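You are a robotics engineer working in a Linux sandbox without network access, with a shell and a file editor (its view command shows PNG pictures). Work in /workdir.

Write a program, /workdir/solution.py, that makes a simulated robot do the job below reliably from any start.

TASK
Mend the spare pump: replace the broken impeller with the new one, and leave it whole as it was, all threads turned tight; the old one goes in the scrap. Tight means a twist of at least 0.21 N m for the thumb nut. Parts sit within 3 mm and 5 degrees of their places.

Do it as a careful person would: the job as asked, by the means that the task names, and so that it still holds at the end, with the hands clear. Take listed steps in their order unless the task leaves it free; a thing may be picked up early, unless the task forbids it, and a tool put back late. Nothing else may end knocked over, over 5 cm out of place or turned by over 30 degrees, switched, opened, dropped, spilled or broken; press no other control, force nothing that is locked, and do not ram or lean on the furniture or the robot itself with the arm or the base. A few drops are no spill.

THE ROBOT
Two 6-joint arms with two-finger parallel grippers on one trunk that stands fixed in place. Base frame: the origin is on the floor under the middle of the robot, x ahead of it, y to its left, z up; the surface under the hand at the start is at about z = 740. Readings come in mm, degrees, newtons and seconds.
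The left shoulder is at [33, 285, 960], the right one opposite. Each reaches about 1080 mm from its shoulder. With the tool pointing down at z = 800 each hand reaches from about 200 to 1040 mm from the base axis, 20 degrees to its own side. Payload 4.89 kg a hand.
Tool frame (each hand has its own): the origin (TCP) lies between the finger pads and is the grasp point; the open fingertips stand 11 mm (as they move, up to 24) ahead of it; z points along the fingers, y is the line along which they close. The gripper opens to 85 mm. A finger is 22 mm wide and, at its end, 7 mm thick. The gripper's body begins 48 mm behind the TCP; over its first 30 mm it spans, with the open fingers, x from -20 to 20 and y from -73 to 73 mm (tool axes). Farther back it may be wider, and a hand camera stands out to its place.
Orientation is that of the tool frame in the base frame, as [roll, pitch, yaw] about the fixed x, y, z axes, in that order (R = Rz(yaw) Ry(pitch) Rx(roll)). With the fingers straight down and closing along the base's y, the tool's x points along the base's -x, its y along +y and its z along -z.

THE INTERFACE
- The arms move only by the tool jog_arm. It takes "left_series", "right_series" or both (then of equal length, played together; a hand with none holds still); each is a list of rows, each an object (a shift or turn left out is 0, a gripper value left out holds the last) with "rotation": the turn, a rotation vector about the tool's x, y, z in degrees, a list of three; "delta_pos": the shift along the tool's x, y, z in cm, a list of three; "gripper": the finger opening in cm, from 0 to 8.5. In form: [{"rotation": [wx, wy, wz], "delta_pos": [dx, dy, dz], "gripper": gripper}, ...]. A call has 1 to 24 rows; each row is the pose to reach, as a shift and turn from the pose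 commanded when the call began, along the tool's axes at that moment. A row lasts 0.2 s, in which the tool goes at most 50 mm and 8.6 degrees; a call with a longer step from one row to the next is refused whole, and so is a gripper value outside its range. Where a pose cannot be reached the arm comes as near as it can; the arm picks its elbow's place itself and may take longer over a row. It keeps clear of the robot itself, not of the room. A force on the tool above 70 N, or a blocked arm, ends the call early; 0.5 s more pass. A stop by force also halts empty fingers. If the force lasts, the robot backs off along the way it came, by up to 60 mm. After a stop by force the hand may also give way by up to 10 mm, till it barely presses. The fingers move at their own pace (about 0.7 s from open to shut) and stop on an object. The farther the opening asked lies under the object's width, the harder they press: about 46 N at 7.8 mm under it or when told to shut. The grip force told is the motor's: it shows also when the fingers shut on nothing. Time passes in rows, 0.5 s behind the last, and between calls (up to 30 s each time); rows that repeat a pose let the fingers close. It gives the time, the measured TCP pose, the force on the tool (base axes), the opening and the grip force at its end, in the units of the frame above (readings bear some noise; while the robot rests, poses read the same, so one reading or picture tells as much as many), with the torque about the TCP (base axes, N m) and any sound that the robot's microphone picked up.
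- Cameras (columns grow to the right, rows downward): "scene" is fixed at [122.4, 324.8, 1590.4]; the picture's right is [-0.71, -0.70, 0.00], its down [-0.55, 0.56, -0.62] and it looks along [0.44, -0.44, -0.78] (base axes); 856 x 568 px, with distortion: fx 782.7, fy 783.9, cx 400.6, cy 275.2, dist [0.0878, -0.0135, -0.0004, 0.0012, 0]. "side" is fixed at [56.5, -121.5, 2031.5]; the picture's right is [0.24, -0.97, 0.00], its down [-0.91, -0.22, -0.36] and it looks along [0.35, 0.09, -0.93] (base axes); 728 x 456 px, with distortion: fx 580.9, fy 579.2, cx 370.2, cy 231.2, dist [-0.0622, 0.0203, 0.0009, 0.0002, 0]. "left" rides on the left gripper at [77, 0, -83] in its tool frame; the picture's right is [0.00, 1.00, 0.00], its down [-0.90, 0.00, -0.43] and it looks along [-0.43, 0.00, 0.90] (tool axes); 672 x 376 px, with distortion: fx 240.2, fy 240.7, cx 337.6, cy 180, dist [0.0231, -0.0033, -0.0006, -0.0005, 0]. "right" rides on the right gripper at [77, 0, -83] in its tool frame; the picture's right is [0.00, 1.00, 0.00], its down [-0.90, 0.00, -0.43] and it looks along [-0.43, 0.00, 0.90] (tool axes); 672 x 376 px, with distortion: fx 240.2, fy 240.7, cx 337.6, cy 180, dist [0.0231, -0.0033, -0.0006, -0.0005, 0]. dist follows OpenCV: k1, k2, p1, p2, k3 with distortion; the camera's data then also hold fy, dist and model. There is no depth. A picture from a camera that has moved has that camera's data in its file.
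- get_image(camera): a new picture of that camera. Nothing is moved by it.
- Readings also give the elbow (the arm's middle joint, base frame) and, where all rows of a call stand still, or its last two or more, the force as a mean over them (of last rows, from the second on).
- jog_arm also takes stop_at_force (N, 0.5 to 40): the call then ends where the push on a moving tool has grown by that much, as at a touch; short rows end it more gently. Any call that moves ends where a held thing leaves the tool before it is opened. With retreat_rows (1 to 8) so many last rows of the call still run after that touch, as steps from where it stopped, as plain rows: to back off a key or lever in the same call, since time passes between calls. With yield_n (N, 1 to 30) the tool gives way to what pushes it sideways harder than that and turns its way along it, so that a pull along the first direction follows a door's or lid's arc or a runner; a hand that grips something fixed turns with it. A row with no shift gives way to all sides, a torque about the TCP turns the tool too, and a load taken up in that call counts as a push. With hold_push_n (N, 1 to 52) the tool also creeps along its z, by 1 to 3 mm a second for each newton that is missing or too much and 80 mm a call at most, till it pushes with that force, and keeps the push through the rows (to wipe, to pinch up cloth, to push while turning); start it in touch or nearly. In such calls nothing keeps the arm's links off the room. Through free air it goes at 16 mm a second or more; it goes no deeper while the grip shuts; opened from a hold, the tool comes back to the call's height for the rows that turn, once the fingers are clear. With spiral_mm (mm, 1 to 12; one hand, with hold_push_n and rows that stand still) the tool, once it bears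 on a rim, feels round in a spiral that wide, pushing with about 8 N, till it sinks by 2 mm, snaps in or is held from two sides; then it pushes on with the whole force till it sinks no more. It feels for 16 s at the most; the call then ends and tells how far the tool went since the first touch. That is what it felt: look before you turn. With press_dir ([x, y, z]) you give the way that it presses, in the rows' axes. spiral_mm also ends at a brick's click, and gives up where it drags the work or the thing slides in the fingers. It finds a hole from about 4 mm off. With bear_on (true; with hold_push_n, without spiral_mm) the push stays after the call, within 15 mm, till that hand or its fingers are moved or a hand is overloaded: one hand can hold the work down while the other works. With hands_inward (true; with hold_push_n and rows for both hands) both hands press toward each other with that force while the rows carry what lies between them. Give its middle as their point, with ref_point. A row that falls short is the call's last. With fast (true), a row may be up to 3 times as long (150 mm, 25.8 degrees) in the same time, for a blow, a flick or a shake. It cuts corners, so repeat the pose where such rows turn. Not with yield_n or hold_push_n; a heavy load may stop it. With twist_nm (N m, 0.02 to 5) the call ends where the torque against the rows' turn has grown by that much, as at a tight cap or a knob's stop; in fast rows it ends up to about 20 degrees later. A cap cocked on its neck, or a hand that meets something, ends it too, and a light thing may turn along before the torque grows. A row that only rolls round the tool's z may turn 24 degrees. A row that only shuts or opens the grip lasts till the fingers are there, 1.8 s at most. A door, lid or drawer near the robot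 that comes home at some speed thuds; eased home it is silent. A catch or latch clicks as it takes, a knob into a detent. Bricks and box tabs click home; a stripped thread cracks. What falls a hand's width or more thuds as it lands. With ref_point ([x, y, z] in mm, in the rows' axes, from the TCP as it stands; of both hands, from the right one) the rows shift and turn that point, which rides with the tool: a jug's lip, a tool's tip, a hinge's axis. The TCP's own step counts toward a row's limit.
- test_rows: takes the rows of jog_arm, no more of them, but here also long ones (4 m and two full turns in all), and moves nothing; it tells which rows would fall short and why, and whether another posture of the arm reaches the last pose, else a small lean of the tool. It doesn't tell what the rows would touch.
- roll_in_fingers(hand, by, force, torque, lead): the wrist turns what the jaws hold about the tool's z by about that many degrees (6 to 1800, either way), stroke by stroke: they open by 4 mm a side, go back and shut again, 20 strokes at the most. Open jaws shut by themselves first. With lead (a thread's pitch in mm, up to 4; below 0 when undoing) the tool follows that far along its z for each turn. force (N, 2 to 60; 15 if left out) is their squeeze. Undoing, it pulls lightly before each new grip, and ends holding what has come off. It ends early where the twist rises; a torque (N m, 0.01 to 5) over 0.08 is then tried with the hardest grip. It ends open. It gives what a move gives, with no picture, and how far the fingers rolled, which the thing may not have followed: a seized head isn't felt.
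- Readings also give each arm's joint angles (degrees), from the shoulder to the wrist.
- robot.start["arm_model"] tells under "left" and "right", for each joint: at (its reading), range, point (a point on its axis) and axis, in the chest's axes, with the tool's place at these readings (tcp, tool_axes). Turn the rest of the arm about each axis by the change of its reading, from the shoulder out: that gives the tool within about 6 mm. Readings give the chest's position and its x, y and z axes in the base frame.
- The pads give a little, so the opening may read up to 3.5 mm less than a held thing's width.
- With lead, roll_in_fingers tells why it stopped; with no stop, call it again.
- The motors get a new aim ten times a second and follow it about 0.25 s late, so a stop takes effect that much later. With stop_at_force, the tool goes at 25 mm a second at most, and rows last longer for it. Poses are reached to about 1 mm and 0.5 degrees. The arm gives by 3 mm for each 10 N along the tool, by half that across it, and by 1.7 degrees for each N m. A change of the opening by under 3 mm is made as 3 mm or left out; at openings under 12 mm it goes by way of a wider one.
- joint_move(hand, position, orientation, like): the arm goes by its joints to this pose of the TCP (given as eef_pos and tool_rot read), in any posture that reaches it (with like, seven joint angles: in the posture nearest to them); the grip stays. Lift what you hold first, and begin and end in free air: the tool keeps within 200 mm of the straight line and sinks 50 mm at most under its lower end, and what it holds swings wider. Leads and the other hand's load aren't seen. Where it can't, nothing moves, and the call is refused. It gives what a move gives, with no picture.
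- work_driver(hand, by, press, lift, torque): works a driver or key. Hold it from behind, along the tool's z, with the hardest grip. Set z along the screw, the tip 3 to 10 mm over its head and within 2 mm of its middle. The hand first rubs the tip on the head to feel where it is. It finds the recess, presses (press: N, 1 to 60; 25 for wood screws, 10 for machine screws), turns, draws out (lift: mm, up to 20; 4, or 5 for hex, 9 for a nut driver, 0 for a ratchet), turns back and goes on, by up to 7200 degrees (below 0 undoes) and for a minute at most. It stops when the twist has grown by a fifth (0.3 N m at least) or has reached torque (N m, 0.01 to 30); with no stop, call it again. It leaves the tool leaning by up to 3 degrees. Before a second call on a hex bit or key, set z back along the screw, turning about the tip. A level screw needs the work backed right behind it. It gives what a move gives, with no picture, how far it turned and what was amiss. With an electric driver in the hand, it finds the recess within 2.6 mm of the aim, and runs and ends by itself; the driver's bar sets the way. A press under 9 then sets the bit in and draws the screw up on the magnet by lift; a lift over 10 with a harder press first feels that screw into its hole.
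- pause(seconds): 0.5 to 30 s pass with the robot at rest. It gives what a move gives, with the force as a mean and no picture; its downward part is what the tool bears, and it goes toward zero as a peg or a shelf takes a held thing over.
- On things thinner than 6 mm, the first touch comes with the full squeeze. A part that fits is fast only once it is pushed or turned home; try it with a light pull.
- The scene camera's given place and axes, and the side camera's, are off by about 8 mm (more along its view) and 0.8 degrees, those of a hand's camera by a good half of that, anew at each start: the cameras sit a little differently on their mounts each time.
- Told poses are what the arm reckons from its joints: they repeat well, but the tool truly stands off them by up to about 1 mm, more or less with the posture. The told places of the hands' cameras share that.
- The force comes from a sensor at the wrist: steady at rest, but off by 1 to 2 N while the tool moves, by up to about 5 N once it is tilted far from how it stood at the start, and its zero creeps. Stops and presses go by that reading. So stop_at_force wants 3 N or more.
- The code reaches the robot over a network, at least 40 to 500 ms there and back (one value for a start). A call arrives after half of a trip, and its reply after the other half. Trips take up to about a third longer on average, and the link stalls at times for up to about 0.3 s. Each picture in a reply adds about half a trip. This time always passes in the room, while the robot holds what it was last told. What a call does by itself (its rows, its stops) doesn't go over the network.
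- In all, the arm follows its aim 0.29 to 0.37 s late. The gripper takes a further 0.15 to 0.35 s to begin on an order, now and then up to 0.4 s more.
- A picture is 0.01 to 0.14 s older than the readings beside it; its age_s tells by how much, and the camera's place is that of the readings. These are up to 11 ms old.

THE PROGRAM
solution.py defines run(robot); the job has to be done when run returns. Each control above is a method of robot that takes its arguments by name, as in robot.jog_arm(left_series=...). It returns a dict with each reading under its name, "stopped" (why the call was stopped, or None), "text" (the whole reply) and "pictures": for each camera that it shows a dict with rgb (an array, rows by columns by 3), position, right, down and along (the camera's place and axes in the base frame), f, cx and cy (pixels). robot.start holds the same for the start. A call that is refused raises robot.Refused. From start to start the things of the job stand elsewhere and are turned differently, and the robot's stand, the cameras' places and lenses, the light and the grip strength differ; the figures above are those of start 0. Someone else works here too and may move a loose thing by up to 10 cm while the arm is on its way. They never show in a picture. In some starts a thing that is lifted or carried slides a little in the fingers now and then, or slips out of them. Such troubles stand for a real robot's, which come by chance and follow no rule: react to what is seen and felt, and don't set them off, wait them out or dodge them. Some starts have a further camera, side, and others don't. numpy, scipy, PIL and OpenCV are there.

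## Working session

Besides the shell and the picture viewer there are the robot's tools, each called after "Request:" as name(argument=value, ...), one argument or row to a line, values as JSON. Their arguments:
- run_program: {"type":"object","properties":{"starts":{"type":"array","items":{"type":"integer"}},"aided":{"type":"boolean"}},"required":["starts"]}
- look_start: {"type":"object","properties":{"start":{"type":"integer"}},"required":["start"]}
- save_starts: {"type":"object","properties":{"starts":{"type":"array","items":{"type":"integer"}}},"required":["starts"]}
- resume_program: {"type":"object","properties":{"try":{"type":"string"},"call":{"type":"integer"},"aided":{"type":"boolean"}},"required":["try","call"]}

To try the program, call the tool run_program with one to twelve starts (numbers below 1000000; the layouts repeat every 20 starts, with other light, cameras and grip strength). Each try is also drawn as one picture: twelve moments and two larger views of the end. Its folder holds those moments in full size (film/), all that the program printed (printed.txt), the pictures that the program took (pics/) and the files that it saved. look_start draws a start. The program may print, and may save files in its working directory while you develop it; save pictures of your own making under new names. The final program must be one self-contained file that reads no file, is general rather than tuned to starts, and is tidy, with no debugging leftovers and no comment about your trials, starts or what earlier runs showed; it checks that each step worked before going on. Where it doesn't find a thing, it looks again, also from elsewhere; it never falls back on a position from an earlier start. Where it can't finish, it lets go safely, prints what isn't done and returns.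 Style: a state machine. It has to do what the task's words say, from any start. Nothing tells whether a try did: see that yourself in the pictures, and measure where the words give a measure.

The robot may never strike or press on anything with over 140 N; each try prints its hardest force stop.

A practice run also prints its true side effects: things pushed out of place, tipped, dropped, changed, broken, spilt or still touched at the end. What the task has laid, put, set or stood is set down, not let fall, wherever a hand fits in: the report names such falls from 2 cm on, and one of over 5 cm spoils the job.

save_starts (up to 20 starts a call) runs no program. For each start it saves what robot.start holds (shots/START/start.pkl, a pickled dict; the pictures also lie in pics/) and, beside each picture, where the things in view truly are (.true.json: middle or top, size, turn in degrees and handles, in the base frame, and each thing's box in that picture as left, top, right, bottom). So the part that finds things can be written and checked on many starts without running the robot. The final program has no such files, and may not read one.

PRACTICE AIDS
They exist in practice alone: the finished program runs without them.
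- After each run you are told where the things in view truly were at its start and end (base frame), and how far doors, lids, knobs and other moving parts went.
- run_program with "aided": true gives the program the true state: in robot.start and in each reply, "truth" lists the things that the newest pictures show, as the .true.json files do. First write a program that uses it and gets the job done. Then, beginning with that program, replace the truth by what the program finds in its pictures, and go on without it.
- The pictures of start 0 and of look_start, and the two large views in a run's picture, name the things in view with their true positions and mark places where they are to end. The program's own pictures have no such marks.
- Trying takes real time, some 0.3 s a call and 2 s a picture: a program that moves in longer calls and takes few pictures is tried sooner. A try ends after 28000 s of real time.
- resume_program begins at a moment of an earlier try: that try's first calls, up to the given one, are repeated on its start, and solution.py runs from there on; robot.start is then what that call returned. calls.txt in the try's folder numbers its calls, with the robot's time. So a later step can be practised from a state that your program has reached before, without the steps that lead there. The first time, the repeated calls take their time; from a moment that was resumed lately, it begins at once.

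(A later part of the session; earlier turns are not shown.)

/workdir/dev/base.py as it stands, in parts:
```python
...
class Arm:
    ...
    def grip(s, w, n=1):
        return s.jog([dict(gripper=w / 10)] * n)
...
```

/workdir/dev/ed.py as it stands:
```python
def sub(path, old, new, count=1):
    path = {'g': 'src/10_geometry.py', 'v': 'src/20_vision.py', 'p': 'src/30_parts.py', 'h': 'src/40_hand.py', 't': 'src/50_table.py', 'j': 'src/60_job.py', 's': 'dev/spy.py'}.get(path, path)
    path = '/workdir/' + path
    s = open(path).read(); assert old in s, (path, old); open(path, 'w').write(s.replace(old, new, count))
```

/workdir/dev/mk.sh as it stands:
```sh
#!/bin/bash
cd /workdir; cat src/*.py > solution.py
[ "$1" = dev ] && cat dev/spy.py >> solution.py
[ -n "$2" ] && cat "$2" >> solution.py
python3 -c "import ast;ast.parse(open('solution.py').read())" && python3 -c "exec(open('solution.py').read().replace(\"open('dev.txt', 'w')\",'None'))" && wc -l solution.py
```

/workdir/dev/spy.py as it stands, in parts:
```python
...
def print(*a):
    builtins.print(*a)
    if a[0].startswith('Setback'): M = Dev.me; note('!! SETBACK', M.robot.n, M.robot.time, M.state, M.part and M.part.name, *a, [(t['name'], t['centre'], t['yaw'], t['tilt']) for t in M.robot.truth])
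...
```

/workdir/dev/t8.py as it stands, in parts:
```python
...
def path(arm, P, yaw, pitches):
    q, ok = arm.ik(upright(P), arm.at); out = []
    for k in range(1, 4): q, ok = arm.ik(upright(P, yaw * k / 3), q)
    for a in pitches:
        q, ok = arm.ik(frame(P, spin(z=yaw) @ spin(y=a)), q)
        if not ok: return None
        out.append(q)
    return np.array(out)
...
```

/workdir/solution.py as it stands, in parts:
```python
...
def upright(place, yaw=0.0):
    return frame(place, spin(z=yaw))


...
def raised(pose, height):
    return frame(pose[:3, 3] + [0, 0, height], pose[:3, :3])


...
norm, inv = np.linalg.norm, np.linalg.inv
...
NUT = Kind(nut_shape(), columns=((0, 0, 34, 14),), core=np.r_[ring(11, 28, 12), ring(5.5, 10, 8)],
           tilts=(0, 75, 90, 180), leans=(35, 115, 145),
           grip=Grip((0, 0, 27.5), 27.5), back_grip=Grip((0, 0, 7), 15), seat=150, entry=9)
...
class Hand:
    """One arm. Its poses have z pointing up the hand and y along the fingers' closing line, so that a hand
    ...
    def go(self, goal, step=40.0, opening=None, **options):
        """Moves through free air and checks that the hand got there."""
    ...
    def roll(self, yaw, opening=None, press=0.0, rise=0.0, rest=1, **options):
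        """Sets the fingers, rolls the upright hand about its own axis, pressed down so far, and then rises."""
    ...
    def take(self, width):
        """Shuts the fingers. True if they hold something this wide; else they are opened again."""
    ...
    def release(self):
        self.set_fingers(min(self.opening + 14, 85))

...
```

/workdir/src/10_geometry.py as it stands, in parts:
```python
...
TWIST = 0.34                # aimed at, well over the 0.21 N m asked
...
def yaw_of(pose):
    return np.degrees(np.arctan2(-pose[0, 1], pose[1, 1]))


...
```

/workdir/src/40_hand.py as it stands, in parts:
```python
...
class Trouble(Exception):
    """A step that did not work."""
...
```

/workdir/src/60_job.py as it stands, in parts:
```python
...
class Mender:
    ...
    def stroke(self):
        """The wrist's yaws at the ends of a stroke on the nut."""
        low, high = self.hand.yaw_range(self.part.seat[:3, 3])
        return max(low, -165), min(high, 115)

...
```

View /workdir/runs/028_start31/film.png

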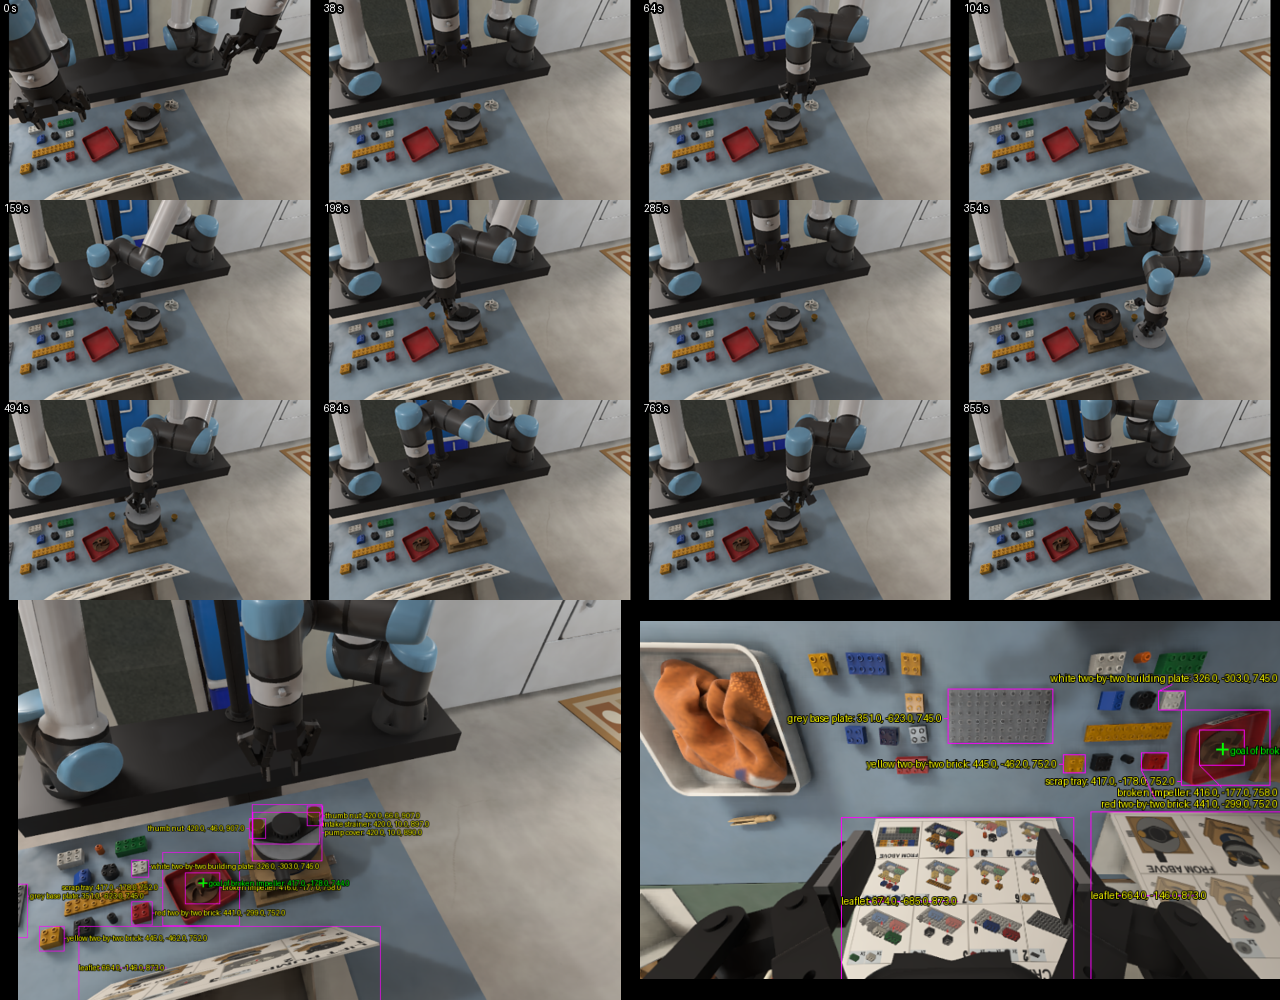

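```bash
cd /workdir; cp solution.py old/final_028.py; tail -2 runs/028_start31/calls.txt; cat > dev/probe2.py <<'EOF'
def run(robot):
    class R:
        Refused, start = robot.Refused, robot.start
        def jog_arm(s, **k):
            r = robot.jog_arm(**k); s.truth = r.get('truth', getattr(s, 'truth', [])); s.heard = r.get('heard'); return r
    r = R(); h = Hand(r, 'left')
    h.go(raised(h.aim, -20)); T = robot.get_image(camera='left')['truth']
    print([(t['name'], t['centre']) for t in T if 'impeller' in t['name']])
    nuts = [np.array(t['centre'], float) for t in T if 'nut' in t['name']]
    for c, steps in zip(nuts, ([-1.5] * 14, [1.5] * 14)):
        pose = upright(c - [0, 0, 17], 20) @ NUT.grip.pose()
        h.go(raised(pose, 60), opening=42); h.go(pose, 8); zero = h.twist; h.take(27.5); out = []
        for d in steps:
            h.roll(h.yaw + d, rest=3)
            t = min((t for t in r.truth if 'nut' in t['name']), key=lambda t: norm(np.array(t['centre']) - c))
            out.append(f'{h.twist - zero:.2f}/{t["yaw"]:.0f}' + (r.heard or ''))
        print('tighten' if steps[0] < 0 else 'undo', ' '.join(out))
        h.release(); h.go(raised(pose, 60))
EOF
dev/mk.sh x dev/probe2.py
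```

```text
398 854.2 s jog_arm
399 854.4 s get_image
1467 solution.py
```

Request:
resume_program(
  try="028_start31",
  call=399,
  aided=true,
)

```text
start 31: the program ran to its end; ended at 920 s after 40 calls; force stops 0; side effects: none; picture: runs/029_start31/film.png
truly, at the start (base frame, mm): new impeller middle [294.0, 179.0, 754.0], turned -14.0 degrees; pump cover middle [420.0, 10.0, 890.0], turned -90.0 degrees; intake strainer middle [420.0, 10.0, 897.0], turned -90.0 degrees; thumb nut middle [420.0, 66.0, 907.0], turned -90.0 degrees; thumb nut middle [420.0, -46.0, 907.0], turned -90.0 degrees; scrap top [417.0, -178.0, 744.0], turned -72.0 degrees; leaflet middle [664.0, -146.0, 873.0], turned -91.0 degrees; red two-by-two brick middle [441.0, -299.0, 752.0], turned 91.0 degrees; scrap tray middle [417.0, -178.0, 752.0], turned -72.0 degrees; black round brick middle [436.0, -354.0, 752.0], turned 87.0 degrees; black two-by-two brick middle [443.0, -405.0, 752.0], turned 92.0 degrees; yellow two-by-ten building plate middle [383.0, -367.0, 745.0], turned -88.0 degrees
truly, at the end (base frame, mm): pump cover middle [420.0, 10.0, 890.0], turned -90.0 degrees; intake strainer middle [420.0, 10.0, 897.0], turned -91.0 degrees; thumb nut middle [420.0, 66.0, 907.0], turned -130.0 degrees; thumb nut middle [420.0, -46.0, 907.0], turned -124.0 degrees; broken impeller middle [416.0, -177.0, 758.0], turned -90.0 degrees; scrap top [417.0, -178.0, 744.0], turned -72.0 degrees; scrap tray middle [417.0, -178.0, 752.0], turned -72.0 degrees; leaflet middle [664.0, -146.0, 873.0], turned -91.0 degrees; red two-by-two brick middle [441.0, -299.0, 752.0], turned 91.0 degrees; white two-by-two building plate middle [326.0, -303.0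, 745.0], turned 91.0 degrees; grey base plate middle [351.0, -623.0, 745.0], turned 90.0 degrees; black round brick middle [436.0, -354.0, 752.0], turned 87.0 degrees; green two-by-four brick middle [268.0, -318.0, 752.0], turned -89.0 degrees; yellow two-by-ten building plate middle [383.0, -367.0, 745.0], turned -88.0 degrees; black round brick middle [325.0, -361.0, 752.0], turned 85.0 degrees; leaflet middle [674.0, -685.0, 873.0], turned -90.0 degrees
[('new impeller', [420.0, 10.0, 876.0]), ('broken impeller', [416.0, -177.0, 758.0])]
tighten 0.21/-125 0.17/-125 -0.01/-125 0.04/-125 0.11/-125 0.01/-125 0.25/-125 0.33/-126 0.37/-126 0.24/-127 0.34/-127 0.50/-128 0.32/-129 0.27/-130
undo -0.24/-128 -0.16/-127 -0.12/-127 -0.16/-126 -0.16/-126 -0.11/-126 -0.13/-125 -0.13/-125 -0.07/-125 -0.03/-125 -0.02/-125 -0.05/-125 -0.08/-124 -0.25/-124
```

```bash
cd /workdir; cp old/final_028.py solution.py; python3 - <<'EOF'
import glob, os, json
from PIL import Image, ImageDraw
F = sorted(glob.glob('runs/028_start31/pics/*_left.png'), key=lambda f: int(os.path.basename(f).split('_')[0]))
sel = F[31:39]; W = Image.new('RGB', (4 * 336, 2 * 188))
for i, f in enumerate(sel):
    im = Image.open(f).resize((336, 188)); ImageDraw.Draw(im).text((3, 3), os.path.basename(f), fill=(255, 255, 0)); W.paste(im, (i % 4 * 336, i // 4 * 188))
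W.save('v/b.png')
EOF
```

```text
(no output)
```

View /workdir/v/b.png

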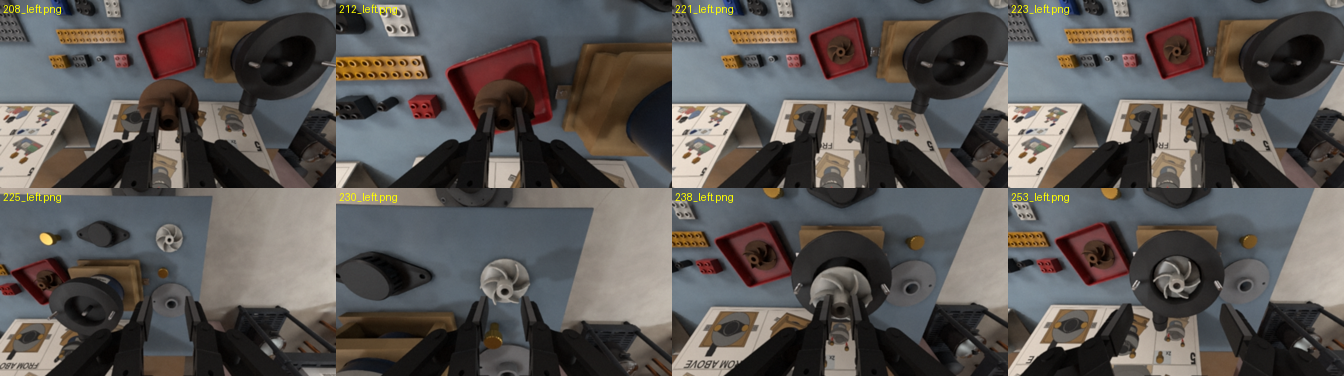

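```bash
cd /workdir; cat > dev/probe3.py <<'EOF'
def run(robot):
    class R:
        Refused, start = robot.Refused, robot.start
        def jog_arm(s, **k):
            r = robot.jog_arm(**k); s.truth = r.get('truth', getattr(s, 'truth', [])); s.heard = r.get('heard'); return r
    r = R(); h = Hand(r, 'left')
    h.go(raised(h.aim, -20)); T = robot.get_image(camera='left')['truth']
    nuts = [np.array(t['centre'], float) for t in T if 'nut' in t['name']]
    for c, steps in zip(nuts, ([-4] * 26, [4] * 12 + [-4] * 14)):
        pose = upright(c - [0, 0, 17], 60) @ NUT.grip.pose()
        h.go(raised(pose, 60), opening=42); h.go(pose, 8); zero = h.twist; h.take(27.5); out = []
        for d in steps:
            h.roll(h.yaw + d, rest=2); a = h.twist - zero
            t = min((t for t in r.truth if 'nut' in t['name']), key=lambda t: norm(np.array(t['centre']) - c))
            b = robot.pause(seconds=0.5)['left_torque'][2] - zero
            out.append(f'{yaw_of(h.pose):.0f}:{a:.2f},{b:.2f}/{t["yaw"]:.0f}' + str(r.heard or ''))
        print(' '.join(out))
        h.release(); h.go(raised(h.aim, 60))
EOF
dev/mk.sh x dev/probe3.py
```

```text
1467 solution.py
```

Request:
resume_program(
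  try="028_start31",
  call=399,
  aided=true,
)

```text
start 31: the program ran to its end; ended at 1015 s after 116 calls; force stops 0; side effects: none; picture: runs/030_start31/film.png
truly, at the start (base frame, mm): new impeller middle [294.0, 179.0, 754.0], turned -14.0 degrees; pump cover middle [420.0, 10.0, 890.0], turned -90.0 degrees; intake strainer middle [420.0, 10.0, 897.0], turned -90.0 degrees; thumb nut middle [420.0, 66.0, 907.0], turned -90.0 degrees; thumb nut middle [420.0, -46.0, 907.0], turned -90.0 degrees; scrap top [417.0, -178.0, 744.0], turned -72.0 degrees; leaflet middle [664.0, -146.0, 873.0], turned -91.0 degrees; red two-by-two brick middle [441.0, -299.0, 752.0], turned 91.0 degrees; scrap tray middle [417.0, -178.0, 752.0], turned -72.0 degrees; black round brick middle [436.0, -354.0, 752.0], turned 87.0 degrees; black two-by-two brick middle [443.0, -405.0, 752.0], turned 92.0 degrees; yellow two-by-ten building plate middle [383.0, -367.0, 745.0], turned -88.0 degrees
truly, at the end (base frame, mm): pump cover middle [420.0, 10.0, 890.0], turned -90.0 degrees; intake strainer middle [420.0, 10.0, 897.0], turned -91.0 degrees; thumb nut middle [420.0, 66.0, 907.0], turned -134.0 degrees; thumb nut middle [420.0, -46.0, 907.0], turned -129.0 degrees; broken impeller middle [416.0, -177.0, 758.0], turned -90.0 degrees; scrap top [417.0, -178.0, 744.0], turned -72.0 degrees; scrap tray middle [417.0, -178.0, 752.0], turned -72.0 degrees; leaflet middle [664.0, -146.0, 873.0], turned -91.0 degrees; red two-by-two brick middle [441.0, -299.0, 752.0], turned 91.0 degrees; white two-by-two building plate middle [326.0, -303.0, 745.0], turned 91.0 degrees; grey base plate middle [351.0, -623.0, 745.0], turned 90.0 degrees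; black round brick middle [436.0, -354.0, 752.0], turned 87.0 degrees; green two-by-four brick middle [268.0, -318.0, 752.0], turned -89.0 degrees; yellow two-by-ten building plate middle [383.0, -367.0, 745.0], turned -88.0 degrees; black round brick middle [325.0, -361.0, 752.0], turned 85.0 degrees; leaflet middle [674.0, -685.0, 873.0], turned -90.0 degrees
57:0.28,0.16/-125 53:0.20,0.10/-125 48:0.17,0.04/-126 44:-0.01,-0.20/-126 40:0.19,0.06/-126 37:0.41,0.25/-126 33:0.38,0.23/-127 29:0.34,0.27/-128 25:0.26,0.07/-128 21:0.26,0.03/-129 16:0.21,-0.02/-129 12:-0.06,-0.15/-129 8:0.12,0.08/-129 5:0.36,0.33/-129 1:0.46,0.35/-130 -3:0.47,0.11/-131 -7:0.40,0.04/-131 -11:0.36,-0.02/-132 -16:0.25,-0.01/-132 -20:0.17,0.00/-132 -24:0.03,-0.01/-132 -28:0.24,0.15/-132 -31:0.57,0.09/-132 -35:0.39,0.37/-133 -39:0.28,0.30/-134 -43:0.21,0.24/-134
64:-0.08,0.06/-128 68:-0.27,-0.09/-128 72:-0.34,-0.16/-126 76:-0.29,-0.12/-122 80:-0.18,-0.06/-118 84:-0.07,-0.04/-114 88:-0.15,-0.01/-110 92:-0.13,-0.09/-105 96:-0.06,-0.04/-101 100:-0.05,-0.03/-97 104:-0.04,-0.01/-93 108:-0.05,-0.04/-89 104:0.03,0.02/-93 100:0.02,-0.05/-97 96:0.03,0.05/-101 92:0.04,0.04/-105 88:0.05,0.06/-108 84:0.11,0.03/-111 80:0.09,0.06/-115 77:0.25,0.14/-118 73:0.33,0.17/-121 69:0.37,0.22/-124 65:0.45,0.26/-126 61:0.42,0.20/-128 57:0.29,0.21/-129 53:0.33,0.14/-129
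```

```bash
cd /workdir; cp old/final_028.py solution.py
```

```text
(no output)
```

```bash
cd /workdir/dev; cat > e19.py <<'EOF'
from ed import sub
sub('g', "TWIST = 0.34                # aimed at, well over the 0.21 N m asked\n", """TWIST = 0.34                # aimed at, well over the 0.21 N m asked
LEAST_TWIST = 0.25          # enough, where the fingers slip on the knob before that
""")
sub('j', '''"""Turns the nut on in small steps, until the wrist has borne the twist for three of them."""''', '''"""Turns the nut on in small steps, until the wrist has borne the twist over four of them."""''')
sub('j', "slack, twists = hand.twist, [0.0] * 3", "slack, twists, borne = hand.twist, [0.0] * 4, 0.0")
sub('j', """        while np.mean(twists[-3:]) < TWIST:
            if hand.yaw < self.stroke()[0] + 5:
                raise Trouble(f'the {part.name} is not tight yet')
            hand.roll(hand.yaw - 4, rest=2)
            twists.append(hand.twist - slack)
""", """        while borne < TWIST and hand.yaw > self.stroke()[0] + 5:
            hand.roll(hand.yaw - 4, rest=2)
            twists.append(hand.twist - slack)
            borne = max(borne, np.mean(twists[-4:]))
        if borne < LEAST_TWIST:
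            raise Trouble(f'the {part.name} is not tight yet')
        print(f'The {part.name} has borne {borne:.2f} N m.')
""")
EOF
python3 e19.py; cd ..; sed -i 's/zip(nuts, (\[-4\] \* 26, \[4\] \* 12 + \[-4\] \* 14))/zip(nuts, ([-4] * 50,))/; s/b = robot.pause(seconds=0.5).*/b = 0/; s/{yaw_of(h.pose):.0f}:{a:.2f},{b:.2f}/{a:.2f}/' dev/probe3.py; dev/mk.sh x dev/probe3.py; tail -1 runs/023_start10/calls.txt; grep -ho " g [0-9.]*" runs/02[35]_*/dev.txt | awk '$2>20{print int($2)}' | sort -n | uniq -c | tr '\n' ' '
```

```text
1470 solution.py
612 1362.9 s get_image
      2 24       5 25      15 26      17 27      46 28      33 29      37 30      58 31      56 32      53 33     223 34      65 35     181 36     151 37     125 38     225 39     148 40     148 41     169 42     206 43     332 44     128 45      95 46      34 47 
```

Request:
resume_program(
  try="023_start10",
  call=612,
  aided=true,
)

```text
start 10: the program ran to its end; ended at 1452 s after 57 calls; force stops 0; side effects: none; picture: runs/031_start10/film.png
truly, at the start (base frame, mm): new impeller middle [492.0, 189.0, 754.0], turned 144.0 degrees; pump cover middle [470.0, 10.0, 890.0], turned -90.0 degrees; intake strainer middle [470.0, 10.0, 897.0], turned -90.0 degrees; thumb nut middle [470.0, 66.0, 907.0], turned -90.0 degrees; thumb nut middle [470.0, -46.0, 907.0], turned -90.0 degrees; scrap top [470.0, -203.0, 744.0], turned -85.0 degrees; leaflet middle [721.0, -92.0, 873.0], turned -92.0 degrees; scrap tray middle [470.0, -203.0, 752.0], turned -85.0 degrees; red two-by-two brick middle [491.0, -299.0, 752.0], turned 91.0 degrees; black round brick middle [486.0, -354.0, 752.0], turned 87.0 degrees; white two-by-two building plate middle [376.0, -303.0, 745.0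], turned 91.0 degrees
truly, at the end (base frame, mm): new impeller middle [470.0, 10.0, 876.0], turned 150.0 degrees; pump cover middle [470.0, 10.0, 890.0], turned -90.0 degrees; intake strainer middle [470.0, 10.0, 897.0], turned -90.0 degrees; thumb nut middle [470.0, 66.0, 907.0], turned -125.0 degrees; thumb nut middle [470.0, -46.0, 907.0], turned 58.0 degrees; broken impeller middle [469.0, -201.0, 758.0], turned -90.0 degrees; scrap top [470.0, -203.0, 744.0], turned -85.0 degrees; leaflet middle [721.0, -92.0, 873.0], turned -92.0 degrees; scrap tray middle [470.0, -203.0, 752.0], turned -85.0 degrees; grey base plate middle [401.0, -623.0, 745.0], turned 90.0 degrees; red two-by-two brick middle [491.0, -299.0, 752.0], turned 91.0 degrees
0.13/-114 0.13/-114 0.41/-115 0.60/-115 0.40/-116 0.33/-116 0.17/-116 0.16/-116 0.03/-116 0.18/-116 0.40/-117 0.62/-117 0.47/-118 0.24/-118 0.32/-118 0.20/-118 0.05/-118 0.15/-118 0.28/-119 0.50/-119 0.28/-119 0.36/-120 0.00/-120 0.22/-120 0.12/-120 0.07/-120 0.48/-120 0.53/-121 0.39/-121 0.21/-121 0.31/-122 0.09/-122 0.01/-122 0.11/-122 0.53/-122 0.40/-122 0.34/-123 0.37/-123 0.23/-123 0.14/-123 -0.07/-123 0.25/-123 0.42/-123 0.41/-124 0.32/-124 0.27/-125 0.13/-125 0.14/-125 0.02/-125 0.17/-125
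```

```bash
cd /workdir; dev/mk.sh
```

```text
1452 solution.py
```

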